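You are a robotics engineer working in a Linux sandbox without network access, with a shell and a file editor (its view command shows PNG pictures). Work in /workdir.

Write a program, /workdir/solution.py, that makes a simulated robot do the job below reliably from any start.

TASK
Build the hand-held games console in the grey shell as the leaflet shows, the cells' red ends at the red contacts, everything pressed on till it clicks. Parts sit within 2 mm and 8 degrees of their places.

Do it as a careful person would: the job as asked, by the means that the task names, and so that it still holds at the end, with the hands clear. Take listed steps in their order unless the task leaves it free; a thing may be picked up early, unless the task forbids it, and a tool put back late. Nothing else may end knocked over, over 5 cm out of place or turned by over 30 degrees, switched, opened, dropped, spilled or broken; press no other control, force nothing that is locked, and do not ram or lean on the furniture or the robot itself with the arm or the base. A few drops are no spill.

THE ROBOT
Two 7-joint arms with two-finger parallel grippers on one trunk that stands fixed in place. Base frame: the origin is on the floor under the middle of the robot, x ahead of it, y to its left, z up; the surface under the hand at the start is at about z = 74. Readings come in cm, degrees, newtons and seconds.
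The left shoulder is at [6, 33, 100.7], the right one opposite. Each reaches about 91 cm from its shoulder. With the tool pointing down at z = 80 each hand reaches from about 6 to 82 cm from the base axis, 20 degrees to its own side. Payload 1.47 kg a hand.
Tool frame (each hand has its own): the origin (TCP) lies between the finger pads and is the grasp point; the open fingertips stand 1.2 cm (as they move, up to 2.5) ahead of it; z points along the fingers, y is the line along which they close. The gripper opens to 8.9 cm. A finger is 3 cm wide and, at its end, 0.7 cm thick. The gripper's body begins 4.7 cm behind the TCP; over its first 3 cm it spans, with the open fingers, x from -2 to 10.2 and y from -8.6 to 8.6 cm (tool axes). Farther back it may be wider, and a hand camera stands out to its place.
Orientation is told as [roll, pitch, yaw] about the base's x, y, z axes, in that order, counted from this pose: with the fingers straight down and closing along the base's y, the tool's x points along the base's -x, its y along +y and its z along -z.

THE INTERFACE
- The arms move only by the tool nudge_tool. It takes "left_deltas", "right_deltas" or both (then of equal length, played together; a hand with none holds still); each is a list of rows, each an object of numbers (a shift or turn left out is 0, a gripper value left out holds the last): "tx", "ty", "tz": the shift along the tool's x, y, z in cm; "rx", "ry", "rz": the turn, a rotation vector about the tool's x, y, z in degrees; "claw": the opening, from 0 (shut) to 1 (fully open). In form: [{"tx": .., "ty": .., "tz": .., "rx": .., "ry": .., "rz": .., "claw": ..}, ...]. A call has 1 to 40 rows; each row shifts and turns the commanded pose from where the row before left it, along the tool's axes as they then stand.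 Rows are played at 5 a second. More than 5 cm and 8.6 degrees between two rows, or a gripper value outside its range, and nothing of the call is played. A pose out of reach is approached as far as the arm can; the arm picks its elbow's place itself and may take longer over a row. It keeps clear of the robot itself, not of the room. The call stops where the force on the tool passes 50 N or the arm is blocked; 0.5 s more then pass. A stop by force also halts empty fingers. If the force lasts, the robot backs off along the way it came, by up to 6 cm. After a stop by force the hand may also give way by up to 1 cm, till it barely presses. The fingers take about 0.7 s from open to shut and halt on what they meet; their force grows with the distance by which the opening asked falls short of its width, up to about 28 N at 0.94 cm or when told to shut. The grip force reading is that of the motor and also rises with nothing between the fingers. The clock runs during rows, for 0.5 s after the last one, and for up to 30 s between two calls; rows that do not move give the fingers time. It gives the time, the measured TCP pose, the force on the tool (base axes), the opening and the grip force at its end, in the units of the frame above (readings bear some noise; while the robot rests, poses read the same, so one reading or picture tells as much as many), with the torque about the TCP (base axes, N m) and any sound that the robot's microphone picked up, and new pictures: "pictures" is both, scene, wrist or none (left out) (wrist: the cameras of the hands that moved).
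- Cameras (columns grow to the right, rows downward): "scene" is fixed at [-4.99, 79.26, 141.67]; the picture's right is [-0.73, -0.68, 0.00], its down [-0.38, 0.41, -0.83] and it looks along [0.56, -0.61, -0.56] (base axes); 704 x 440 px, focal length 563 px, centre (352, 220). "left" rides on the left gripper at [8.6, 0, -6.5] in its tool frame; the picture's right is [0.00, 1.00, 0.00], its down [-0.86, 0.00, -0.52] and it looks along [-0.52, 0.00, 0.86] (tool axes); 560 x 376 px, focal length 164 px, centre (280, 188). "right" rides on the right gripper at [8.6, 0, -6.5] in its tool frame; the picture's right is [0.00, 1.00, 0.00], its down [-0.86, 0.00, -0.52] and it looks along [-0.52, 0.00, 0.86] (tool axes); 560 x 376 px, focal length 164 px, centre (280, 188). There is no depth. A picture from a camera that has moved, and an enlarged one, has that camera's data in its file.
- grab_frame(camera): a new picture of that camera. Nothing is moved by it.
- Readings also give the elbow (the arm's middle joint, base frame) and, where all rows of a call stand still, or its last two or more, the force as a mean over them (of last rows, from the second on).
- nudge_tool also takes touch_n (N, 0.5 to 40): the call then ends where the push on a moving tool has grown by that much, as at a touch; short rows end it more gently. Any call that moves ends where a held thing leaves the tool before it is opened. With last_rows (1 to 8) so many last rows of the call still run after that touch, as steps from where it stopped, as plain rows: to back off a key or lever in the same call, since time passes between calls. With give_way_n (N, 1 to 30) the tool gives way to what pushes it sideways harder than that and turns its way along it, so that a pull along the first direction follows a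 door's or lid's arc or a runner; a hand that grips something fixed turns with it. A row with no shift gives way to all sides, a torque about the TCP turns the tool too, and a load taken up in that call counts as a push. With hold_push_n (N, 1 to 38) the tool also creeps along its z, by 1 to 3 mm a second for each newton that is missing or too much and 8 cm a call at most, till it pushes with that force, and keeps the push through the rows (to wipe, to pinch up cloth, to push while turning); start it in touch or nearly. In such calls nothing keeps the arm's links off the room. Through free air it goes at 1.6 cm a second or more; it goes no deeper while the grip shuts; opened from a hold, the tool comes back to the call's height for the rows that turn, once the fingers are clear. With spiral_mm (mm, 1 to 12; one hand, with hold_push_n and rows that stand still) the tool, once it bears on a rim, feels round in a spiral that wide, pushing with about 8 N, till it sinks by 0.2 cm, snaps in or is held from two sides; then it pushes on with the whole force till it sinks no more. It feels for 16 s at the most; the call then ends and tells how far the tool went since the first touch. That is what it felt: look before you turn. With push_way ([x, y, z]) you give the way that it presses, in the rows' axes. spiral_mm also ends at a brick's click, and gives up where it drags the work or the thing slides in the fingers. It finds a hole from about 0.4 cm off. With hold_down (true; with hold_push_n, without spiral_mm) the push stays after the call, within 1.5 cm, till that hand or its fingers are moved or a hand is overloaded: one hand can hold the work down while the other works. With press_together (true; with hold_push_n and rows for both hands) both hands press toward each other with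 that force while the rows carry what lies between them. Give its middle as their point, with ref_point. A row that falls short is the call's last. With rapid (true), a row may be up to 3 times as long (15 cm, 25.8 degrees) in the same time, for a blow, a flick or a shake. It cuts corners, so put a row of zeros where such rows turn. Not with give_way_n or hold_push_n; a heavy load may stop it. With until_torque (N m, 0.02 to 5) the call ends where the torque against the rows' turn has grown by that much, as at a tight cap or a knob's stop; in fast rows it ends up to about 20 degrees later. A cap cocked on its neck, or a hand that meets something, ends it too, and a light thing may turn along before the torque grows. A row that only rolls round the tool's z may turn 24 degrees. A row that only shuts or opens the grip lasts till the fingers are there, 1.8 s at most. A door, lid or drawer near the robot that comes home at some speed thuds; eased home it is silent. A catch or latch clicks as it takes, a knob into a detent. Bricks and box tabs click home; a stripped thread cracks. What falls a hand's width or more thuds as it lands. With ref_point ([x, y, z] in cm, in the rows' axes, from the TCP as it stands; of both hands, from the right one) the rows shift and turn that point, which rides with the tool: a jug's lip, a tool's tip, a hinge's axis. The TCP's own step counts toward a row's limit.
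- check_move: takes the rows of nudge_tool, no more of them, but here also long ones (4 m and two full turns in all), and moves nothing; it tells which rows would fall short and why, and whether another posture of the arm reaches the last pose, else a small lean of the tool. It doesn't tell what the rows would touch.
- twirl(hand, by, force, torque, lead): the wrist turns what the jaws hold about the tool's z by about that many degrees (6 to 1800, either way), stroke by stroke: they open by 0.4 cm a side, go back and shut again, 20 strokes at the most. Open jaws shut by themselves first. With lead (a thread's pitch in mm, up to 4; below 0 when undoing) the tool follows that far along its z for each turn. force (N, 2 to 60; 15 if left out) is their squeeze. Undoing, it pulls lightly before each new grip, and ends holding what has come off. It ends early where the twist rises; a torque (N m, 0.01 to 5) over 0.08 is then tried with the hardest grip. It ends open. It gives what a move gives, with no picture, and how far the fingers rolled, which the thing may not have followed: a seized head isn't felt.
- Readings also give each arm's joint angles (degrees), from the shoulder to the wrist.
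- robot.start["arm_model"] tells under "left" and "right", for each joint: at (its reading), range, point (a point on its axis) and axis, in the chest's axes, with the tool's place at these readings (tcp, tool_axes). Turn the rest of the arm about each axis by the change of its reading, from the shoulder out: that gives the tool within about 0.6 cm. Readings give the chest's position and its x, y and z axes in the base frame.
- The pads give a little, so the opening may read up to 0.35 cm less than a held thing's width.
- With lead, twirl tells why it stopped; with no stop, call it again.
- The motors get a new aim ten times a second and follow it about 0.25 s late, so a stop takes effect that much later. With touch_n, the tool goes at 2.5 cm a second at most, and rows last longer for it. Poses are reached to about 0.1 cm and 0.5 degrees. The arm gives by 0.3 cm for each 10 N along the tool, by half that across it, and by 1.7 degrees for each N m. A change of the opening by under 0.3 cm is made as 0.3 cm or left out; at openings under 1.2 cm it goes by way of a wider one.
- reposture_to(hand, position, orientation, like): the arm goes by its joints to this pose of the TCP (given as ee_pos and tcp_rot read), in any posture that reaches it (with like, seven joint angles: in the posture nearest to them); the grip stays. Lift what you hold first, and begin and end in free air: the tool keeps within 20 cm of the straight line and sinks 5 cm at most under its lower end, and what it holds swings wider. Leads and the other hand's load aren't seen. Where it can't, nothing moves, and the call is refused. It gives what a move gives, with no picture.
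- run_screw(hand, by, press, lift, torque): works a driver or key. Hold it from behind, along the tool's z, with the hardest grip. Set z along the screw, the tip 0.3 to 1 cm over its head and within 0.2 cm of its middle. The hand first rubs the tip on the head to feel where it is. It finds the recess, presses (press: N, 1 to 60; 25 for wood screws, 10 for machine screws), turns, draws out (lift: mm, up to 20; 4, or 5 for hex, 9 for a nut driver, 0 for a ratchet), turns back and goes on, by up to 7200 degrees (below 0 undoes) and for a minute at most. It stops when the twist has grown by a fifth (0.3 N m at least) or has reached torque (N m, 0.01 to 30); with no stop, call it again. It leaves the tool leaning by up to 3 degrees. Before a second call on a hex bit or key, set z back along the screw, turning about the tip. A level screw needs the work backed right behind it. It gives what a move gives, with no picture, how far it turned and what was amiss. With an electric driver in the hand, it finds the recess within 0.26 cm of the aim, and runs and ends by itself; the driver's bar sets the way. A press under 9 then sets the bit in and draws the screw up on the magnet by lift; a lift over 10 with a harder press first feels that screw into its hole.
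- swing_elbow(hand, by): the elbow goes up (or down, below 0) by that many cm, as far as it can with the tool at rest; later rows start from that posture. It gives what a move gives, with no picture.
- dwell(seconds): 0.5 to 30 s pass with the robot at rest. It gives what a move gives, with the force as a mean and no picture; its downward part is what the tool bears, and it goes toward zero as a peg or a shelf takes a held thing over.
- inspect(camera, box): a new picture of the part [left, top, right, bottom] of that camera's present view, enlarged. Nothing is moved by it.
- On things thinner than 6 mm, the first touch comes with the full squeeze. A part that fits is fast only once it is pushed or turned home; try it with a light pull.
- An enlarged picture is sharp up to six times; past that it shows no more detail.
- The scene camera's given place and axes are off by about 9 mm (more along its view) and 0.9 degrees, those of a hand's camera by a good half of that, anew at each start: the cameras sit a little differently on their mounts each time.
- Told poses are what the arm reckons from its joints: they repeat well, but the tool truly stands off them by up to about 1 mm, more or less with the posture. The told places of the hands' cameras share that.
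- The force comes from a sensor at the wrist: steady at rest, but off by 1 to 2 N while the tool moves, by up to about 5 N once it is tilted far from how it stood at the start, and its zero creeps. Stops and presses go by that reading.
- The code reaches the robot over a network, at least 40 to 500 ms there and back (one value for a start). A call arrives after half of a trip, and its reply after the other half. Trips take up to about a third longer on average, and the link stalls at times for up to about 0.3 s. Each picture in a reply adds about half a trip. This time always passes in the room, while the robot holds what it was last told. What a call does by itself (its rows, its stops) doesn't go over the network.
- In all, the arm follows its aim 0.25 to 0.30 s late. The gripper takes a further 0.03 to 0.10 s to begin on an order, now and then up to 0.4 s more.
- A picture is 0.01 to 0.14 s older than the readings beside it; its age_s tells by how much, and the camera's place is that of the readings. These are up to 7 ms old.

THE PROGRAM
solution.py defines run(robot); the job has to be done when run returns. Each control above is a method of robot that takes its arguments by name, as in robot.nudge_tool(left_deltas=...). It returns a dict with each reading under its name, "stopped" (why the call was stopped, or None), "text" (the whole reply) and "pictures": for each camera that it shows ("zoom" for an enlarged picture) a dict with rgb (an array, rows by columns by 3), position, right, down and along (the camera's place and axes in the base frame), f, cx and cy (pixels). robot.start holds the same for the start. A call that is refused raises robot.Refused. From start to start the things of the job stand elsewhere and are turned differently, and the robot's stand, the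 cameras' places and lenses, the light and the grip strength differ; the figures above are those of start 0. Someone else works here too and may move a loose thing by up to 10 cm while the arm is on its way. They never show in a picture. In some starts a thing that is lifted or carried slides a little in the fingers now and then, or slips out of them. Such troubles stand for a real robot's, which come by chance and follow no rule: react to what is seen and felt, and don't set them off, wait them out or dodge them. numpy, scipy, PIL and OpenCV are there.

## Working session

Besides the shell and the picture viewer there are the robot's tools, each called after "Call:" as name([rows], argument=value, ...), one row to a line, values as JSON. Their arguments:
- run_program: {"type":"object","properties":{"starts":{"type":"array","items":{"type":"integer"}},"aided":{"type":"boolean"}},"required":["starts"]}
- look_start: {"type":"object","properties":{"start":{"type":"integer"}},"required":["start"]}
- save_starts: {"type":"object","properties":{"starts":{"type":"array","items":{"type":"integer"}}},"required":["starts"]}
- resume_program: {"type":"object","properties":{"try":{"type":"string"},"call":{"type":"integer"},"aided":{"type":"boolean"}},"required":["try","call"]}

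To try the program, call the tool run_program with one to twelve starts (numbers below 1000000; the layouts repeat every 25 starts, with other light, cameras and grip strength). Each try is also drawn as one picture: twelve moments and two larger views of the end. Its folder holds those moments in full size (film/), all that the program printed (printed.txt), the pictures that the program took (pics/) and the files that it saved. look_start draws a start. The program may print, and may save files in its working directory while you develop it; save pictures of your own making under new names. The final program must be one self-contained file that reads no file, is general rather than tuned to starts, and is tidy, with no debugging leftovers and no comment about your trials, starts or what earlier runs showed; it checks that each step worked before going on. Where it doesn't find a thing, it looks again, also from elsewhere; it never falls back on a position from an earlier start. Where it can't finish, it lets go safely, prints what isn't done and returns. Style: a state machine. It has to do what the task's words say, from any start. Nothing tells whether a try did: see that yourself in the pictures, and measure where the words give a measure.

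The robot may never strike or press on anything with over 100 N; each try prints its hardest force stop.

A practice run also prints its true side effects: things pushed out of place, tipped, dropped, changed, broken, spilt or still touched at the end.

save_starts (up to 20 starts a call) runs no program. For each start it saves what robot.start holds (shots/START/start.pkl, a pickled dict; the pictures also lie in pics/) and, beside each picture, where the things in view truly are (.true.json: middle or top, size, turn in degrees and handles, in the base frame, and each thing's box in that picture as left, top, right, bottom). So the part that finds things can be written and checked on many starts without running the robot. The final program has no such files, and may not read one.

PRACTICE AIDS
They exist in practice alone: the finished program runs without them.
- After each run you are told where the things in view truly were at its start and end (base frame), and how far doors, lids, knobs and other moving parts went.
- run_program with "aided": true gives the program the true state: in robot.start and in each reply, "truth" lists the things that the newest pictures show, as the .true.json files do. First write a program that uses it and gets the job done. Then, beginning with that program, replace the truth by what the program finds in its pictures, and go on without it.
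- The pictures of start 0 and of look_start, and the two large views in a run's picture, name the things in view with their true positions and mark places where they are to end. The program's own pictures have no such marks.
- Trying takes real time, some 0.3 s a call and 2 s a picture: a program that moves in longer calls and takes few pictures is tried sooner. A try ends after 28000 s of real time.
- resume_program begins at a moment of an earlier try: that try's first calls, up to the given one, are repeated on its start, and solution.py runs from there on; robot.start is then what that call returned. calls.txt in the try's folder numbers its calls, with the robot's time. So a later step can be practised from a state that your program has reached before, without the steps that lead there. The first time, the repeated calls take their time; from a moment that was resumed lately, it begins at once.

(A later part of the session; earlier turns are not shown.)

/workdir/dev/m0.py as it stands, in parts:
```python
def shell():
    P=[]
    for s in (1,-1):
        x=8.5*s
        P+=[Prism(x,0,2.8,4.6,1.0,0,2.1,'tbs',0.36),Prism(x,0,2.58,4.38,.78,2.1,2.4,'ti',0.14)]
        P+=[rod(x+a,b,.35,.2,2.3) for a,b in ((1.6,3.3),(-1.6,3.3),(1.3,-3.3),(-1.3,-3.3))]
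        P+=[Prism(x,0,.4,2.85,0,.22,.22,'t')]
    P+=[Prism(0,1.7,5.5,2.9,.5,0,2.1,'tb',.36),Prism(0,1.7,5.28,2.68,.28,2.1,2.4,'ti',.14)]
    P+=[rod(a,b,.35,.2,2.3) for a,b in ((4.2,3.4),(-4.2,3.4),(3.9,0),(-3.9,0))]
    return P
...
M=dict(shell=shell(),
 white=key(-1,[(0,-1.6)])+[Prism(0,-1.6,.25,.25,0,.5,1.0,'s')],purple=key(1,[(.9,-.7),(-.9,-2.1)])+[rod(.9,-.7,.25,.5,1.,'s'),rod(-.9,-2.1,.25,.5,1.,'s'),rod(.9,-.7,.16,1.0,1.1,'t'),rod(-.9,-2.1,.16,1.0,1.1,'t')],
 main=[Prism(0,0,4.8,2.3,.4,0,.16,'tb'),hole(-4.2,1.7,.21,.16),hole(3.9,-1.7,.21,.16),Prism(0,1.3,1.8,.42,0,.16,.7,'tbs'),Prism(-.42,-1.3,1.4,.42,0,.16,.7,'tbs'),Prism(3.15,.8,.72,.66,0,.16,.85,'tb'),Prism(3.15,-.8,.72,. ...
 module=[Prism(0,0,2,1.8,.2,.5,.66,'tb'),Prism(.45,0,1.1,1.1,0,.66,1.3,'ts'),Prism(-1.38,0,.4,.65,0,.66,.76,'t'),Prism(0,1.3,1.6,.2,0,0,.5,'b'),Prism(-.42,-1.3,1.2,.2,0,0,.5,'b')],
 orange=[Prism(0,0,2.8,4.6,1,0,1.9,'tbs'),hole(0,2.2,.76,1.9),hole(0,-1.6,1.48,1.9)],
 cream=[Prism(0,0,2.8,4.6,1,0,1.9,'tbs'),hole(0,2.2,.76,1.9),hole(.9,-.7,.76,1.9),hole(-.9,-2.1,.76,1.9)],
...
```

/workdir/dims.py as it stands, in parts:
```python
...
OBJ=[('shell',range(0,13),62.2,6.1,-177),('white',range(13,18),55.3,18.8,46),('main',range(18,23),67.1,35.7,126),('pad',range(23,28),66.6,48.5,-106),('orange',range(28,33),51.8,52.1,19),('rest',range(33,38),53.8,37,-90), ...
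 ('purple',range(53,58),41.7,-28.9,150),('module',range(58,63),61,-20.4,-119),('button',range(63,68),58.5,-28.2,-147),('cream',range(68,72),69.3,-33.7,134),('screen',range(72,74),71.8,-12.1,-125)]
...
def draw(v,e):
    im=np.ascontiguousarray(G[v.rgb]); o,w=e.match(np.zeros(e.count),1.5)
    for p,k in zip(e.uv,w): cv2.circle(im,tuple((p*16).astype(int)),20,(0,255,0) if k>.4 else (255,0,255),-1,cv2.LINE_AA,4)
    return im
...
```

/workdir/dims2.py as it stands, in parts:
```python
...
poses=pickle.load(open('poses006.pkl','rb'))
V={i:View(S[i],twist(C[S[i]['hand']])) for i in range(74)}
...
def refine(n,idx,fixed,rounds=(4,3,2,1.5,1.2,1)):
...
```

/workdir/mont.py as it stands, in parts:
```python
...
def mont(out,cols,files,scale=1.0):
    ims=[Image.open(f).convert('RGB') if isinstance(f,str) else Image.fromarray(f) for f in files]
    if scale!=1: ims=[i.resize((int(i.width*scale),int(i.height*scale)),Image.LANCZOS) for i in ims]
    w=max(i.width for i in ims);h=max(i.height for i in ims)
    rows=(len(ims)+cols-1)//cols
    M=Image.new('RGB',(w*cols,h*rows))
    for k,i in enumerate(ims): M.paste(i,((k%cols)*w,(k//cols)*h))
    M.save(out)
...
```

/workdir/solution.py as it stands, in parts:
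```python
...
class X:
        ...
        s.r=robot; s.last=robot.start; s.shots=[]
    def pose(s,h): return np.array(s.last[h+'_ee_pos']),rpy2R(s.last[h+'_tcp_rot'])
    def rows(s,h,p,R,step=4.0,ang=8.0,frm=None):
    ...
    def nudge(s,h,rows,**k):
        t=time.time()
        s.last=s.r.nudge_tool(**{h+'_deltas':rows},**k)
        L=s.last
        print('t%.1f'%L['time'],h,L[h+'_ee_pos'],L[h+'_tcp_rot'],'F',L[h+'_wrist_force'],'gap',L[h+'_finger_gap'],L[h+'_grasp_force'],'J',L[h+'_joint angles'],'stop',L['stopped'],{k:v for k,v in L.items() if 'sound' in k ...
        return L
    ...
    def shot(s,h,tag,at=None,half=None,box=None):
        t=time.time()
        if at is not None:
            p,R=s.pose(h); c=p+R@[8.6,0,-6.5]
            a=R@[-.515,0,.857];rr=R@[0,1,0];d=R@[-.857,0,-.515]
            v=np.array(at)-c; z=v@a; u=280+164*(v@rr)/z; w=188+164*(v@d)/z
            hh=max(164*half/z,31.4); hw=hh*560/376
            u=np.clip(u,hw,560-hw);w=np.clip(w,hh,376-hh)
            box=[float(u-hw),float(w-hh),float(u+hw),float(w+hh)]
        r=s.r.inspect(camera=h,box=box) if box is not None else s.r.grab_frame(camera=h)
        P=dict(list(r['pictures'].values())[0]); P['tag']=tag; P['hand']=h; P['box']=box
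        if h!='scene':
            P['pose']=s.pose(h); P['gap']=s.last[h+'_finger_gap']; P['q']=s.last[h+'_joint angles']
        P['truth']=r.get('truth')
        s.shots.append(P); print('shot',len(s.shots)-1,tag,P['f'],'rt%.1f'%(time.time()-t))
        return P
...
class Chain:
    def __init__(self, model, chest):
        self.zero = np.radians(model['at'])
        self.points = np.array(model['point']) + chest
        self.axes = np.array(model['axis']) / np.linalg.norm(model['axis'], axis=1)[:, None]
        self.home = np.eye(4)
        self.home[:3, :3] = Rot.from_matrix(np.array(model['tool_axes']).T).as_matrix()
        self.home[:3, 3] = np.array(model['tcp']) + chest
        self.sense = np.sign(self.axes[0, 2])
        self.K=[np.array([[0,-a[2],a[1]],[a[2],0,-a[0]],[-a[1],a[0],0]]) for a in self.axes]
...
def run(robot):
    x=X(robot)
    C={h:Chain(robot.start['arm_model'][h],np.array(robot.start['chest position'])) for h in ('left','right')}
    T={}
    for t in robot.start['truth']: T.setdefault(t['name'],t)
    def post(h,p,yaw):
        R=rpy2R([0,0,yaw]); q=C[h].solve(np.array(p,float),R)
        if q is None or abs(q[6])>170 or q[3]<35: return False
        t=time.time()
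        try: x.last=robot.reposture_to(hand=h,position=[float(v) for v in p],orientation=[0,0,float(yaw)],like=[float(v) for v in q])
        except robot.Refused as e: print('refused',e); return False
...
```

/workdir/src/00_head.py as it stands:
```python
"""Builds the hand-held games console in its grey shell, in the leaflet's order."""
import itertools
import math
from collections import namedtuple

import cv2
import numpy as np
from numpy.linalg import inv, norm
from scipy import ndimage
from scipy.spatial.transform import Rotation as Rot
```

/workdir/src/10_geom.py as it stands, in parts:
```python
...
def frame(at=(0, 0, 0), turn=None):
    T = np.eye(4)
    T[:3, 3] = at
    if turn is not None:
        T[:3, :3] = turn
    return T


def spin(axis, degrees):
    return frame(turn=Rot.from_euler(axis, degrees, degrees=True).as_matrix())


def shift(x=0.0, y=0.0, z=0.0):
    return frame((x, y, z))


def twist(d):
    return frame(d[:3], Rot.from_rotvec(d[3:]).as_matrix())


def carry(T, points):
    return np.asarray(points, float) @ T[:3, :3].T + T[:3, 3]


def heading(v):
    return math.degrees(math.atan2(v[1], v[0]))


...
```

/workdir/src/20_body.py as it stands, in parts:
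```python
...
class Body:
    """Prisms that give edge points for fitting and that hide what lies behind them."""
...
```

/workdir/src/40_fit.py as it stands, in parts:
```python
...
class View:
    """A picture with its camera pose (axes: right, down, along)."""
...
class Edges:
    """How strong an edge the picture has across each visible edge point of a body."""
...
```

```bash
cd /workdir
sed -i 's/Prism(x,0,2.8,4.6,1.0,0,2.1,/Prism(x,0,2.8,4.6,1.0,0,2.3,/; s/2.58,4.38,.78,2.1,2.4/2.58,4.38,.78,2.3,2.55/; s/5.5,2.9,.5,0,2.1/5.5,2.9,.5,0,2.3/; s/.28,2.1,2.4/.28,2.3,2.55/; s/,.35,.2,2.3)/,.35,.2,2.4)/; s/rod(0,0,1,0,.1,.b.),rod(0,0,1,.8,1.48/rod(0,0,1,0,.1,"b"),rod(0,0,1,.9,1.48/' dev/m0.py; python3 dims.py | grep shell | head -4; cat > t.py <<'E'
from dims2 import *
O={o[0]:list(o[1]) for o in OBJ}; O['button']=list(range(48,53))+list(range(63,68))
refine('shell',O['shell'],[(0,'xyXYb'),(7,'xyXYb')])
for n in('white','purple','main'): refine(n,O[n],[(0,'xyXYb')])
refine('module',O['module'],[(0,'xyXY'),(1,'t')])
for n in('orange','cream','screen'): refine(n,O[n],[(0,'xyXYb')])
refine('pad',O['pad'],[(0,'xyXb'),(1,'xy')])
refine('cap',O['cap'],[(0,'xyXb'),(1,'xy'),(2,'xy')],(6,5,4,3,2,1.5,1))
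refine('button',O['button'],[(0,'xyXb'),(1,'xy'),(2,'xy')])
refine('cell',O['cell'],[(0,'xyb'),(1,'xy')],(6,5,4,3,2,1.5,1))
refine('rest',O['rest'],[(0,'xyXYb')])
pickle.dump(poses,open('poses006b.pkl','wb'))
mont('v/a.png',3,[draw(V[i],Edges(V[i],Body(M[n],.25),poses[i],.1)) for n,i in (('shell',10),('shell',12),('shell',6),('cap',44),('cap',46),('cell',41),('module',59),('module',61),('module',62))])
E
python3 t.py
```

```text
shell 0 [61.934  6.164 73.828] -177.4 0.75 973 0.11s 0.0085
shell 1 [62.014  6.038 73.98 ] -177.4 0.64 1089 0.10s 0.0116
shell 2 [62.038  6.086 73.998] -177.4 0.62 1033 0.10s 0.0099
shell 3 [61.99   6.007 73.938] -177.6 0.64 1103 0.10s 0.0106
shell [0.8  0.7  0.72 0.7  0.69 0.78 0.65 0.71 0.72 0.7  0.71 0.67 0.61] z [73.95 74.07 74.06 74.07 74.08 74.06 74.09 74.05 74.05 74.07 74.08 74.08 73.85]
    8.50 -0.00 2.80 4.60 1.00 -0.00 2.22 tbs 0.36
    8.50 -0.00 2.56 4.36 0.78 2.30 2.53 ti 0.16
    10.11 3.30 0.35 0.35 0.35 0.20 2.21 ts 
    6.91 3.30 0.34 0.34 0.34 0.20 2.21 ts 
    9.80 -3.31 0.34 0.34 0.34 0.20 2.22 ts 
    7.21 -3.31 0.34 0.34 0.34 0.20 2.22 ts 
    8.50 -0.01 0.40 2.82 0.00 0.20 0.20 t 
    -8.50 0.00 2.80 4.60 1.00 0.00 2.20 tbs 0.36
    -8.50 -0.01 2.56 4.36 0.78 2.30 2.53 ti 0.17
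    -6.90 3.30 0.35 0.35 0.35 0.20 2.22 ts 
    -10.10 3.31 0.34 0.34 0.34 0.20 2.19 ts 
    -7.20 -3.31 0.35 0.35 0.35 0.20 2.22 ts 
    -9.80 -3.31 0.35 0.35 0.35 0.20 2.19 ts 
    -8.49 -0.01 0.40 2.80 0.00 0.17 0.17 t 
    0.00 1.70 5.50 2.90 0.50 -0.05 2.22 tb 0.36
    -0.00 1.71 5.33 2.73 0.28 2.30 2.55 ti 0.24
    4.20 3.40 0.34 0.34 0.34 0.20 2.21 ts 
    -4.20 3.39 0.34 0.34 0.34 0.20 2.23 ts 
    3.90 -0.00 0.34 0.34 0.34 0.20 2.22 ts 
    -3.90 -0.00 0.34 0.34 0.34 0.20 2.23 ts 
white [0.88 0.9  0.89 0.89 0.9 ] z [73.94 74.04 74.1  74.08 74.1 ]
    -0.00 0.00 2.20 3.90 0.40 0.00 0.12 tb 
    -1.59 3.29 0.19 0.19 0.19 0.14 0.14 t 
    1.30 -3.29 0.19 0.19 0.19 0.12 0.12 t 
    2.01 1.39 0.13 1.09 0.00 0.06 0.98 tbs 
    -2.01 1.40 0.13 1.09 0.00 0.06 0.98 tbs 
    0.00 2.22 0.80 0.77 0.00 0.09 1.13 tbs 
    0.00 2.19 0.58 0.58 0.58 1.18 1.18 t 
    0.01 2.19 0.24 0.24 0.24 1.50 2.55 s 
    -0.00 2.19 0.14 0.14 0.14 2.60 2.63 t 
    0.00 -1.60 0.55 0.55 0.00 0.15 0.42 tb 
    0.00 -1.61 0.24 0.23 0.00 0.50 1.00 s 
purple [0.91 0.9  0.87 0.89 0.88] z [74.23 74.14 74.19 74.16 74.16]
    -0.00 0.00 2.20 3.90 0.40 0.00 0.00 tb 
    1.60 3.31 0.18 0.18 0.18 0.02 0.02 t 
    -1.31 -3.31 0.18 0.18 0.18 0.01 0.01 t 
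    2.02 1.47 0.13 1.02 0.00 -0.06 0.88 tbs 
    -2.01 1.41 0.14 1.10 0.00 -0.07 0.86 tbs 
    -0.00 2.20 0.82 0.81 0.00 0.05 1.02 tbs 
    0.00 2.20 0.58 0.58 0.58 1.07 1.07 t 
    -0.01 2.20 0.23 0.23 0.23 1.50 2.55 s 
    0.01 2.20 0.15 0.15 0.15 2.60 2.53 t 
    0.90 -0.70 0.58 0.58 0.00 0.13 0.32 tb 
    -0.90 -2.10 0.58 0.58 0.00 0.13 0.31 tb 
    0.90 -0.70 0.23 0.23 0.23 0.50 1.00 s 
    -0.91 -2.11 0.23 0.23 0.23 0.50 1.00 s 
    0.91 -0.71 0.18 0.18 0.18 1.00 0.94 t 
    -0.90 -2.11 0.19 0.19 0.19 1.00 0.94 t 
main [0.9  0.92 0.9  0.87 0.9 ] z [74.02 73.95 74.04 74.02 74.  ]
    0.00 0.00 4.80 2.30 0.40 0.00 0.12 tb 
    -4.20 1.70 0.19 0.19 0.19 0.13 0.13 t 
    3.91 -1.70 0.19 0.19 0.19 0.12 0.12 t 
    0.00 1.30 1.81 0.42 0.00 0.16 0.72 tbs 
    -0.40 -1.31 1.41 0.41 0.00 0.15 0.72 tbs 
    3.11 0.80 0.72 0.67 0.00 0.15 0.80 tb 
    3.11 -0.80 0.72 0.66 0.00 0.14 0.79 tb 
module [0.82 0.84 0.89 0.9  0.91] z [74.15 74.09 74.16 74.14 74.1 ]
    0.00 0.00 2.00 1.80 0.20 0.50 0.63 tb 
    0.40 -0.00 1.11 1.10 0.00 0.66 1.30 ts 
    -1.39 -0.01 0.40 0.65 0.00 0.66 0.73 t 
    -0.02 1.28 1.58 0.18 0.00 0.02 0.50 b 
    -0.44 -1.28 1.22 0.18 0.00 0.01 0.50 b 
orange [0.9  0.86 0.84 0.9  0.85] z [73.99 74.04 74.01 74.07 74.  ]
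    -0.00 0.00 2.80 4.60 1.00 0.00 1.83 tbs 
    0.00 2.19 0.73 0.73 0.73 1.83 1.83 t 
    0.00 -1.61 1.43 1.43 1.43 1.82 1.82 t 
cream [0.95 0.94 0.93 0.92] z [74.11 74.16 74.14 74.12]
    0.00 -0.00 2.80 4.60 1.00 0.00 1.79 tbs 
    -0.01 2.19 0.72 0.72 0.72 1.79 1.79 t 
    0.89 -0.70 0.72 0.72 0.72 1.79 1.79 t 
    -0.90 -2.09 0.72 0.72 0.72 1.79 1.79 t 
screen [0.95 0.94] z [74.   73.98]
    0.00 -0.00 5.50 2.90 0.50 0.00 1.87 tbs 
    -0.01 0.00 4.65 2.43 0.00 1.90 1.90 t 
    -0.00 0.01 4.48 2.26 0.00 1.90 1.90 t 
pad [0.85 0.8  0.83 0.84 0.82] z [73.88 73.92 73.97 73.97 73.91]
    0.00 -0.00 1.60 1.60 1.60 0.00 0.64 tbs 
    -0.00 0.00 1.36 1.36 1.36 0.60 1.55 ts 
    0.00 0.00 1.15 0.38 0.00 1.70 1.92 t 
    -0.00 -0.00 0.39 1.16 0.00 1.70 1.90 t 
cap [0.47 0.84 0.81 0.85 0.82] z [74.41 73.67 73.75 73.8  73.74]
    -0.00 0.00 1.00 1.00 1.00 0.00 0.10 b 
    -0.00 -0.00 0.97 0.97 0.97 0.95 1.56 tbs 
    0.00 0.00 0.85 0.85 0.85 1.48 1.68 t 
button [0.82 0.85 0.91 0.86 0.89 0.77 0.81 0.88 0.79 0.84] z [74.45 74.53 74.52 74.58 74.53 74.55 74.53 74.41 74.55 74.44]
    0.00 0.00 0.80 0.80 0.80 0.00 0.66 tbs 
    -0.00 -0.00 0.66 0.66 0.66 0.65 1.75 ts 
    0.00 0.00 0.51 0.51 0.51 1.70 1.93 t 
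cell [0.78 0.73 0.67 0.74 0.71] z [74.66 74.72 74.88 74.99 74.98]
    0.00 -0.00 0.92 0.92 0.92 -3.25 2.39 tbs 
    -0.00 0.00 0.85 0.85 0.85 2.35 3.07 ts 
rest [0.97 0.79 0.91 0.83 0.92] z [73.9  73.88 73.96 73.91 73.95]
    -0.00 0.00 4.20 2.80 0.00 -0.00 0.42 tb 
```

View /workdir/v/a.png

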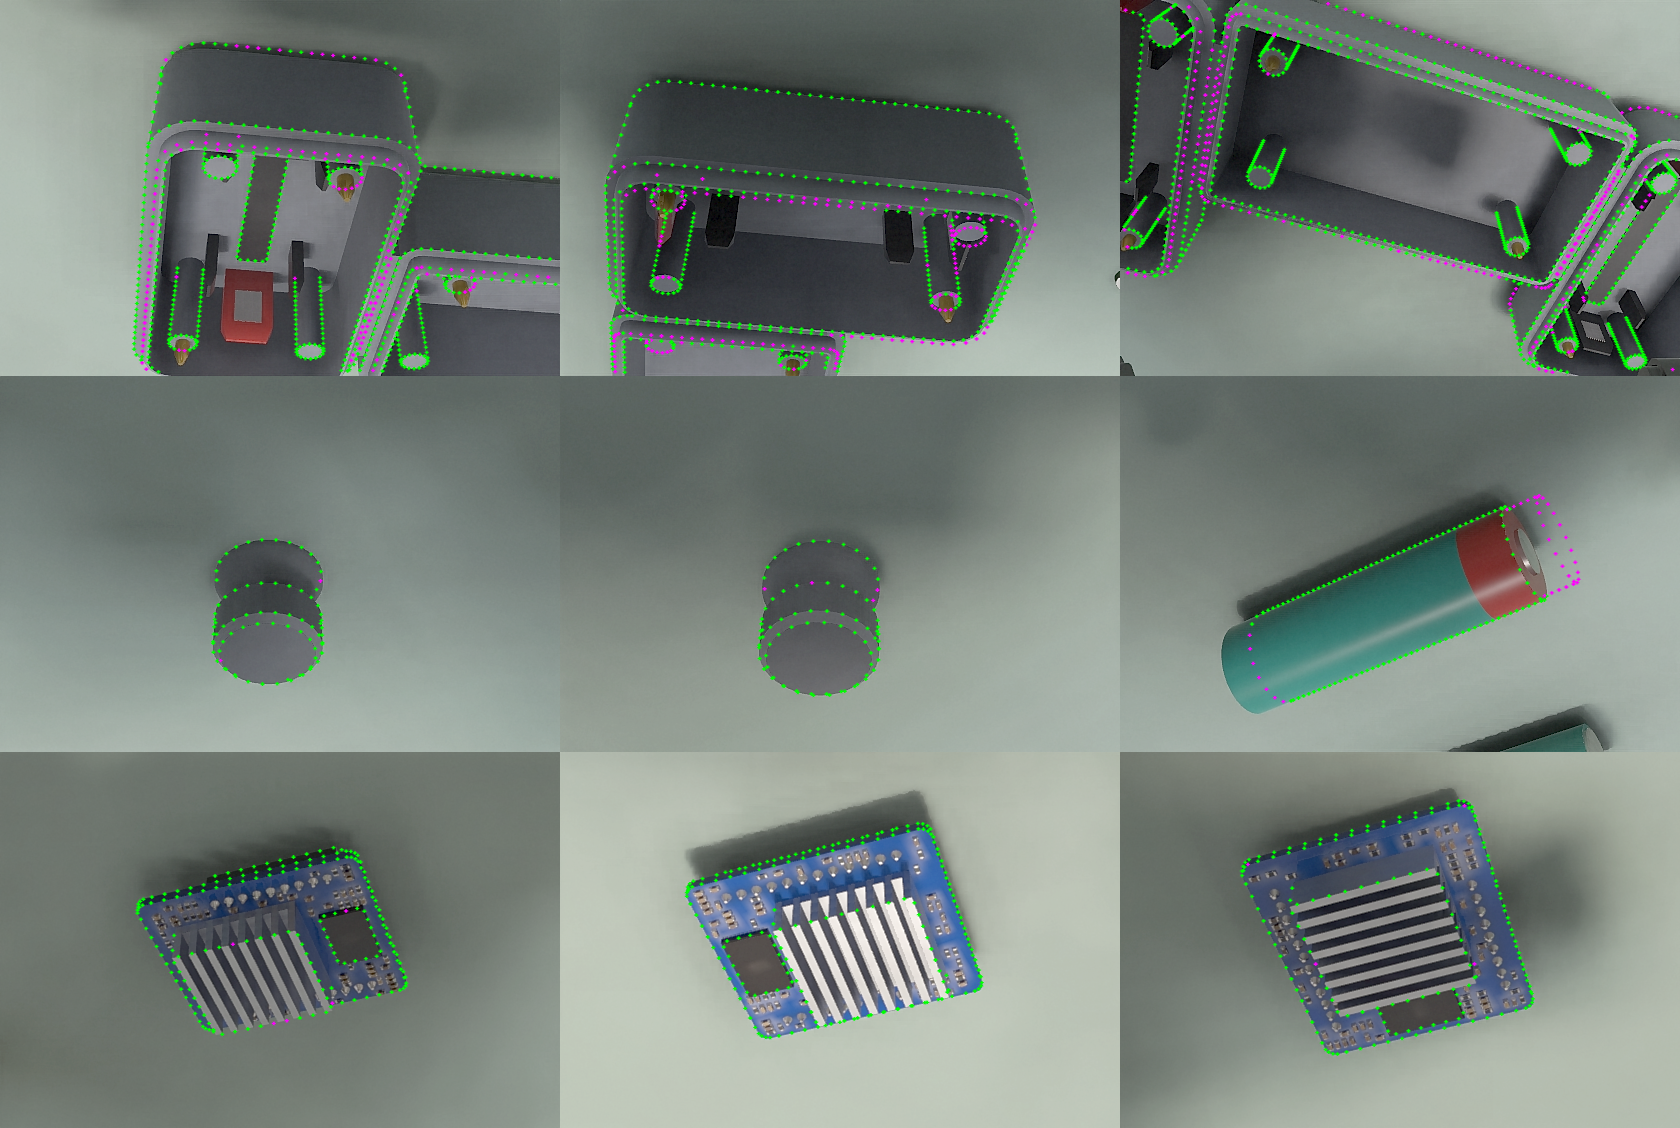

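```bash
cd /workdir; cat > src/30_parts.py <<'E'


# ---------------------------------------------------------------- the kit

def ring(x, y, r, z):
    return rod(x, y, r, z, z, "t")


def shell_prisms():
    prisms = [Prism(0, 1.7, 5.5, 2.9, 0.5, 0, 2.25, "tb", 0.4), Prism(0, 1.7, 5.28, 2.68, 0.28, 2.25, 2.56, "ti", 0.18)]
    posts = [(4.2, 3.4), (-4.2, 3.4), (3.9, 0), (-3.9, 0)]
    for x in (-8.5, 8.5):
        prisms += [Prism(x, 0, 2.8, 4.6, 1, 0, 2.25, "tbs", 0.4), Prism(x, 0, 2.57, 4.37, 0.78, 2.25, 2.56, "ti", 0.17),
                   Prism(x, 0, 0.4, 2.81, 0, 0.22, 0.22, "t")]
        posts += [(x + 1.6, 3.3), (x - 1.6, 3.3), (x + 1.3, -3.3), (x - 1.3, -3.3)]
    return prisms + [rod(x, y, 0.345, 0.2, 2.25, "t") for x, y in posts]


def key_board_prisms(side, switches):
    return [Prism(0, 0, 2.2, 3.9, 0.4, 0, 0.15, "tb"), ring(1.6 * side, 3.3, 0.19, 0.15), ring(-1.3 * side, -3.3, 0.19, 0.15),
            Prism(2.01, 1.4, 0.13, 1.09, 0, 0.15, 1, "ts"), Prism(-2.01, 1.4, 0.13, 1.09, 0, 0.15, 1, "ts"),
            Prism(0, 2.2, 0.8, 0.8, 0, 0.15, 1.16, "tbs"), ring(0, 2.2, 0.58, 1.2), rod(0, 2.2, 0.24, 1.5, 2.55, "s"),
            *[Prism(x, y, 0.57, 0.57, 0, 0.15, 0.45, "tb") for x, y in switches],
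            *[rod(x, y, 0.235, 0.5, 1, "s") for x, y in switches]]


def cover_prisms(*holes):
    return [Prism(0, 0, 2.8, 4.6, 1, 0, 1.85, "tbs"), *[ring(x, y, r, 1.85) for x, y, r in holes]]


MODELS = dict(
    shell=shell_prisms(),
    white=key_board_prisms(-1, [(0, -1.6)]), purple=key_board_prisms(1, [(0.9, -0.7), (-0.9, -2.1)]),
    main=[Prism(0, 0, 4.8, 2.3, 0.4, 0, 0.15, "tb"), ring(-4.2, 1.7, 0.19, 0.15), ring(3.9, -1.7, 0.19, 0.15),
          Prism(0, 1.3, 1.81, 0.42, 0, 0.15, 0.74, "tbs"), Prism(-0.4, -1.3, 1.41, 0.42, 0, 0.15, 0.74, "tbs"),
          Prism(3.1, 0.8, 0.72, 0.66, 0, 0.15, 0.82, "tb"), Prism(3.1, -0.8, 0.72, 0.66, 0, 0.15, 0.82, "tb")],
    module=[Prism(0, 0, 2, 1.8, 0.2, 0.55, 0.68, "tb"), Prism(0.4, 0, 1.1, 1.1, 0, 0.68, 1.35),
            Prism(-1.39, 0, 0.4, 0.65, 0, 0.68, 0.78, "t")],
    orange=cover_prisms((0, 2.2, 0.725), (0, -1.6, 1.43)),
    cream=cover_prisms((0, 2.2, 0.725), (0.9, -0.7, 0.725), (-0.9, -2.1, 0.725)),
    screen=[Prism(0, 0, 5.5, 2.9, 0.5, 0, 1.86, "tbs"), Prism(0, 0, 4.65, 2.42, 0, 1.88, 1.88, "t"),
            Prism(0, 0, 4.48, 2.26, 0, 1.88, 1.88, "t")],
    pad=[rod(0, 0, 1.59, 0, 0.63, "tbs"), rod(0, 0, 1.35, 0.63, 1.54), Prism(0, 0, 1.15, 0.385, 0, 1.55, 1.9, "t"),
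         Prism(0, 0, 0.385, 1.15, 0, 1.55, 1.9, "t")],
    cap=[rod(0, 0, 0.98, 0, 0.1, "b"), rod(0, 0, 0.95, 0.92, 1.52, "tbs"), rod(0, 0, 0.83, 1.52, 1.64, "t")],
    button=[rod(0, 0, 0.785, 0, 0.65, "tbs"), rod(0, 0, 0.65, 0.65, 1.72), rod(0, 0, 0.5, 1.72, 1.9, "t")],
    cell=[rod(0, 0, 0.92, -3.25, 2.39, "tbs"), rod(0, 0, 0.92, 2.39, 3.15)],
    rest=[Prism(0, 0, 4.2, 2.8, 0, 0, 0.4, "tb")])
E
cat > src/50_arm.py <<'E'


# ---------------------------------------------------------------- arms

DOWN = spin("y", 180)
MOUNT = frame((8.6, 0, -6.5), Rot.from_matrix([[0, -0.856, -0.517], [1, 0, 0], [0, -0.517, 0.856]]).as_matrix())
FULL_GAP = 8.89


def tip_reach(gap):
    """How far the fingertips stand ahead of the TCP at this opening."""
    return math.sqrt(5.5 ** 2 - (gap / 2 - 0.9) ** 2) - 3.02


class Chain:
    """Kinematics of one arm, kept with the elbow straight above the line from shoulder to wrist."""

    def __init__(self, model, chest):
        self.zero = np.radians(model["at"])
        self.points = np.array(model["point"]) + chest
        self.axes = np.array(model["axis"]) / norm(model["axis"], axis=1)[:, None]
        self.cross = [np.cross(np.eye(3), a) for a in self.axes]
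        self.home = frame(np.array(model["tcp"]) + chest, Rot.from_matrix(np.array(model["tool_axes"]).T).as_matrix())
        self.shoulder, self.sense = self.points[0], np.sign(self.axes[0, 2])

    def forward(self, joints):
        R, t, points, axes = np.eye(3), np.zeros(3), [], []
        for p, a, K, d in zip(self.points, self.axes, self.cross, np.radians(joints) - self.zero):
            points.append(R @ p + t)
            axes.append(R @ a)
            S = np.eye(3) + math.sin(d) * K + (1 - math.cos(d)) * K @ K
            R, t = R @ S, t + R @ (p - S @ p)
        return frame(t, R) @ self.home, np.array(points), np.array(axes)

    def bearing(self, point):
        return heading(point - self.shoulder)

    def split(self, pose):
        """A tool's lean (rotation vector) and its roll, 0 to 360 degrees from the camera facing the shoulder."""
        z = pose[:3, 2]
        axis = np.array([z[1], -z[0], 0])
        lean = axis / (norm(axis) + 1e-9) * math.acos(np.clip(-z[2], -1, 1))
        x = Rot.from_rotvec(-lean).apply(pose[:3, 0])
        return lean, (heading(-x) - self.bearing(pose[:3, 3])) % 360

    def join(self, point, lean, roll):
        return frame(point, Rot.from_rotvec(lean).as_matrix()) @ spin("z", roll + self.bearing(point)) @ DOWN

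    def solve(self, pose):
        roll = self.split(pose)[1]
        joints = np.array([self.sense * self.bearing(pose[:3, 3]), 25, 0, 100, 0, 55, self.sense * (180 - roll)])
        free = [0, 1, 3, 4, 5, 6]
        for _ in range(20):
            T, points, axes = self.forward(joints)
            error = np.r_[pose[:3, 3] - T[:3, 3], 20 * Rot.from_matrix(pose[:3, :3] @ T[:3, :3].T).as_rotvec()]
            if np.abs(error).max() < 0.05:
                return joints
            J = np.c_[np.cross(axes, T[:3, 3] - points), 20 * axes].T[:, free]
            step = np.degrees(np.linalg.solve(J.T @ J + 0.5 * np.eye(6), J.T @ error))
            joints[free] += step * min(1, 25 / np.abs(step).max())
        return None


class Hand:
    """One arm with its gripper and camera."""

    def __init__(self, robot, side):
        self.robot, self.side = robot, side
        self.chain = Chain(robot.start["arm_model"][side], np.array(robot.start["chest position"]))
        self.read(robot.start)
        self.told_offset = robot.start["pictures"][side]["position"] - (self.pose @ MOUNT)[:3, 3]
        self.correction = np.eye(4)

    def read(self, reply):
        turn = Rot.from_euler("xyz", reply[self.side + "_tcp_rot"], degrees=True).as_matrix()
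        self.pose = frame(reply[self.side + "_ee_pos"], turn) @ DOWN
        self.gap, self.joints = reply[self.side + "_finger_gap"], np.array(reply[self.side + "_joint angles"])
        self.force = np.array(reply[self.side + "_wrist_force"])
        self.reply = reply
        return reply

    def play(self, rows, **options):
        for k in range(0, len(rows), 40):
            if self.read(self.robot.nudge_tool(**{self.side + "_deltas": rows[k:k + 40]}, **options))["stopped"]:
                break
        return self.reply

    def rows(self, poses):
        rows, last = [], self.pose
        for pose in poses:
            step = inv(last) @ pose
            values = np.r_[step[:3, 3], Rot.from_matrix(step[:3, :3]).as_rotvec(degrees=True)]
            rows.append(dict(zip(("tx", "ty", "tz", "rx", "ry", "rz"), map(float, values))))
            last = pose
        return rows

    def line(self, start, goal, stride, turn=8.0):
        """Poses along a straight way, rolling the way round that the wrist allows."""
        (lean0, roll0), (lean1, roll1) = self.chain.split(start), self.chain.split(goal)
        p0, p1 = start[:3, 3], goal[:3, 3]
        swing = abs(roll1 - roll0 + self.chain.bearing(p1) - self.chain.bearing(p0))
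        n = math.ceil(max(norm(p1 - p0) / stride, swing / turn, math.degrees(norm(lean1 - lean0)) / 7,
                          (swing + math.degrees(norm(lean1 - lean0))) / (turn + 0.3), 0.01))
        return [self.chain.join(p0 + t * (p1 - p0), lean0 + t * (lean1 - lean0), roll0 + t * (roll1 - roll0))
                for t in np.arange(1, n + 1) / n]

    def move(self, goal, stride=1.5, gap=None, **options):
        rows = self.rows(self.line(self.pose, goal, stride, 7.0))
        if gap is not None:
            rows[0]["claw"] = gap / FULL_GAP
        return self.play(rows, **options)

    def travel(self, stops, gap=None):
        poses = [self.pose]
        for stop in stops:
            poses += self.line(poses[-1], stop, 4.8, 21.0)
        rows = self.rows(poses[1:])
        if gap is not None:
            rows[min(2, len(rows) - 1)]["claw"] = gap / FULL_GAP
        return self.play(rows + [{}], rapid=True)

    def grip(self, gap):
        return self.play([{"claw": min(1.0, gap / FULL_GAP)}])

    def repose(self, goal):
        turn = Rot.from_matrix((goal @ DOWN)[:3, :3]).as_euler("xyz", degrees=True)
        return self.read(self.robot.reposture_to(hand=self.side, position=goal[:3, 3].tolist(), orientation=turn.tolist(),
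                                                 like=self.chain.solve(goal).tolist()))

    def look(self, points=None, margin=0.0):
        """A picture enlarged to hold these points, and the tool's pose as it was taken."""
        box = [0.0, 0.0, 560.0, 376.0]
        if points is not None:
            v = carry(inv(self.pose @ MOUNT @ self.correction), points)
            depth = np.maximum(v[:, 2:], 1)
            uv, pad = 164 * v[:, :2] / depth + (280, 188), 164 * margin / depth
            low, high = (uv - pad).min(0).clip(0, (560, 376)), (uv + pad).max(0).clip(0, (560, 376))
            half = np.array([280, 188]) * max(((high - low) / (560, 376)).max(), 1 / 6)
            middle = ((low + high) / 2).clip(half, (560, 376) - half)
            box = [*map(float, middle - half), *map(float, middle + half)]
        picture = self.robot.inspect(camera=self.side, box=box)["pictures"]["zoom"]
        view = View(dict(picture, position=picture["position"] - self.told_offset), self.correction)
        self.pose = view.tool = view.told @ inv(MOUNT)
        view.gap = self.gap
        return view
E
cat > dev/log.py <<'E'

import pickle as _pk, time as _time
class _Log:
    def __init__(s,r): s._r=r; s.start=r.start; s.Refused=r.Refused; s.n=0; s.log=[('start',{},r.start)]; s.t=0; s.f=open('calls.log','w')
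    def __getattr__(s,name):
        def call(**k):
            t=_time.time(); s.n+=1
            try: r=getattr(s._r,name)(**k)
            except s.Refused as e:
                print('#%d %s REFUSED %s'%(s.n,name,e),file=s.f,flush=True); raise
            s.log.append((name,k,r)); s.t=r.get('time',s.t)
            h='left' if 'left_deltas' in k else 'right' if 'right_deltas' in k else k.get('hand')
            o={a:(round(b,2) if isinstance(b,float) else b) for a,b in k.items() if 'deltas' not in a and a not in('position','like','orientation','box','hand')}
            m='#%d t%.1f %s %s'%(s.n,s.t,name[:5],o or '')
            if h and h+'_ee_pos' in r:
                std=('time','left_','right_','chest','left joints','right joints','stops so far','truth')
                m+=' %s n%d %s %s F%s g%.2f/%.0f J3 %.0f J7 %.0f'%(h[0],len(k.get(h+'_deltas',[])),r[h+'_ee_pos'],r[h+'_tcp_rot'],r[h+'_wrist_force'],r[h+'_finger_gap'],r[h+'_grasp_force'],r[h+'_joint angles'][2],r[h+'_joint angles'][6])
                m+=' '+' | '.join(l for l in r['text'].split('\n') if not l.startswith(std))
            print(m,'rt%.1f'%(_time.time()-t),file=s.f,flush=True)
            return r
        return call
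    def note(s,*a): print('   >',*a,file=s.f,flush=True)
    def save(s): _pk.dump(s.log,open('log.pkl','wb'))
np.set_printoptions(precision=2,suppress=True,linewidth=170)
E
cat > dev/e4.py <<'E'
def run(robot):
    robot=_Log(robot)
    try: go(robot)
    finally: robot.save()
def tool(x,y,z,yaw,pitch=0): return shift(x,y,z)@spin('z',yaw)@spin('y',pitch)@DOWN
def go(robot):
    L,R=Hand(robot,'left'),Hand(robot,'right')
    L.correction=twist(np.r_[0.248,-0.796,0.317,np.radians([0.036,-0.048,-0.324])])
    R.correction=twist(np.r_[-0.008,-0.003,0.437,np.radians([-0.096,0.158,0.145])])
    # finger pictures by the other hand
    R.repose(tool(46,-24,92,-90+180+0,0) if False else tool(46,-16,92,90+0))
    for yaw in (90,180):
        L.travel([tool(46,8,88,yaw)])
        for g in (1.8,5.6):
            L.grip(g); R.look(carry(L.pose,[[0,0,0]]),5.5)
    R.travel([tool(48,-33,95,-40)])
    L.travel([tool(46,22,84,60)])
    for g in (8.89,7,5,3,1.5,0):
        L.grip(g); L.look(carry(L.pose,[[1.5,g/2+1,2],[1.5,-g/2-1,2],[1.5,0,-1]]),1.2)
        L.move(tool(46,22,74.4+tip_reach(g),60)); L.move(shift(z=-1)@L.pose,.06,touch_n=3); robot.note('gap',L.gap,'tip',L.pose[2,3]-74,tip_reach(L.gap))
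        L.move(tool(46,22,84,60),4)
    # drag green board and orange cover
    for x,y,z in ((67.1,35.7,.8),(51.8,52.1,1.9)):
        L.travel([tool(x+(1.9 if z>1 else 0),y+(.6 if z>1 else 0),84,90)@spin('x',0)])
        p=L.pose[:3,3].copy(); T=shift(p[0],p[1],74+z+.6)@spin('y',-15)@spin('z',90)@DOWN@shift(z=-2.4)
        L.move(T,3); L.move(shift(z=-1.2)@L.pose,.1,touch_n=4)
        L.move(shift(-4,0,0)@L.pose,.6); L.move(shift(z=6)@L.pose,3); L.look([[x-4,y,74]],8)
        robot.note([t for t in L.reply['truth'] if t['name'][:5] in('green','orang')])
    # button
    c=np.array([46.85,-10.25,74.78]); yaw=126.6
    L.travel([tool(50,-8,84,yaw+180)],2.8)
    v=L.look([c],2.5); B=Body(MODELS['button'],.15); lying=shift(z=.78)@spin('y',97)
    f=fit(v,B,shift(47,-10.2,74)@spin('z',yaw)@lying,frame(c),(.6,.6,0,0,0,8),(1,1,0,0,0,10)); robot.note(f)
    base=f.pose@inv(lying)
    G=base@shift(1.75,0,.12)@spin('z',180)@spin('y',-22)@DOWN@shift(-1.5,0,-tip_reach(1.3))
    L.move(shift(z=2)@G,3); L.move(G,.4,touch_n=4); L.grip(0); held=inv(L.pose)@f.pose
    L.move(shift(z=4)@L.pose); L.look(carry(L.pose,[held[:3,3]]),2.5)
    put=shift(40,15,74)@spin('z',150)
    T=put@shift(z=.785*math.sin(math.radians(22))+.1)@spin('y',22)@inv(held)
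    robot.note(T,L.chain.solve(T))
    L.travel([shift(z=3)@L.pose,shift(z=6)@T]); L.move(shift(z=.4)@T,2); L.move(shift(z=-.4)@T,.08,touch_n=2); robot.note('z',(L.pose@held)[:3,3],(L.pose@held)[:3,2])
    L.look([put[:3,3]],3); L.grip(2.8); L.look([put[:3,3]],3); L.move(L.pose@shift(z=-4)); L.travel([shift(z=4)@L.pose,tool(42,15,83,60)]); L.look([put[:3,3]],3)
    # shell
    S=shift(62.15,6.12,74)@spin('z',-177.5)
    G=S@shift(0,1.7,.8+tip_reach(5.8))@DOWN
    L.travel([shift(z=6)@G],7.6); L.move(G,1,touch_n=5); L.grip(0); L.move(shift(z=3.5)@L.pose)
    D=shift(-6,-4,0)@G@spin('z',60); L.travel([shift(z=3.5)@D]); L.move(shift(z=-.5)@D,.3,touch_n=3); L.grip(7.6); L.move(shift(z=8)@L.pose,3); L.look()
E
cat src/[0-5]*.py dev/log.py dev/e4.py > solution.py
```

```text
(no output)
```

Call:
run_program(starts=[0], aided=true)

```text
start 0: the program ran to its end; ended at 116 s after 80 calls; force stops 0; side effects: none; picture: runs/007_start0/film.png
truly, at the start (base frame, cm): grey console shell middle [62.2, 6.1, 75.4], turned -177.0 degrees; green main board middle [67.1, 35.7, 74.4], turned 126.0 degrees; white key board middle [55.3, 18.8, 75.3], turned 46.0 degrees; purple key board middle [41.7, -28.9, 75.3], turned 150.0 degrees; teal lithium cell middle [38.4, 40.5, 74.9], turned -76.0 degrees; teal lithium cell middle [38.6, 33.7, 74.9], turned 102.0 degrees; blue computer module middle [61.0, -20.4, 74.7], turned -119.0 degrees; black direction pad middle [66.6, 48.5, 74.9], turned -106.0 degrees; red button middle [46.5, -9.5, 74.7], turned 127.0 degrees; yellow button middle [58.5, -28.2, 74.7], turned -147.0 degrees; orange grip cover middle [51.8, 52.1, 75.0], turned 19.0 degrees; cream grip cover middle [69.3, -33.7, 75.0],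 turned 134.0 degrees; black screen cover middle [71.8, -12.1, 75.0], turned -125.0 degrees; grey thumb cap middle [36.0, 3.3, 74.8], turned -1.0 degrees; grey thumb cap middle [43.2, 7.2, 74.8], turned -162.0 degrees; cream cell rest middle [53.8, 37.0, 74.5], turned -90.0 degrees
truly, at the end (base frame, cm): grey console shell middle [57.8, 1.2, 75.4], turned 122.0 degrees; green main board middle [65.3, 36.1, 74.4], turned 129.0 degrees; white key board middle [55.3, 18.8, 75.3], turned 46.0 degrees; purple key board middle [41.7, -28.9, 75.3], turned 150.0 degrees; teal lithium cell middle [38.4, 40.5, 74.9], turned -76.0 degrees; teal lithium cell middle [38.6, 33.7, 74.9], turned 102.0 degrees; blue computer module middle [61.0, -20.4, 74.7], turned -119.0 degrees; black direction pad middle [66.6, 48.5, 74.9], turned -106.0 degrees; red button middle [40.7, 14.6, 74.9], turned -34.0 degrees; yellow button middle [58.5, -28.2, 74.7], turned -147.0 degrees; orange grip cover middle [51.7, 52.1, 75.0], turned 19.0 degrees; cream grip cover middle [69.3, -33.7, 75.0], turned 134.0 degrees; black screen cover middle [71.8, -12.1, 75.0], turned -125.0 degrees; grey thumb cap middle [36.0, 3.3, 74.8], turned -1.0 degrees; grey thumb cap middle [43.2, 7.2, 74.8], turned -162.0 degrees; leaflet middle [90.3, 6.0, 87.3], turned -90.0 degrees
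```

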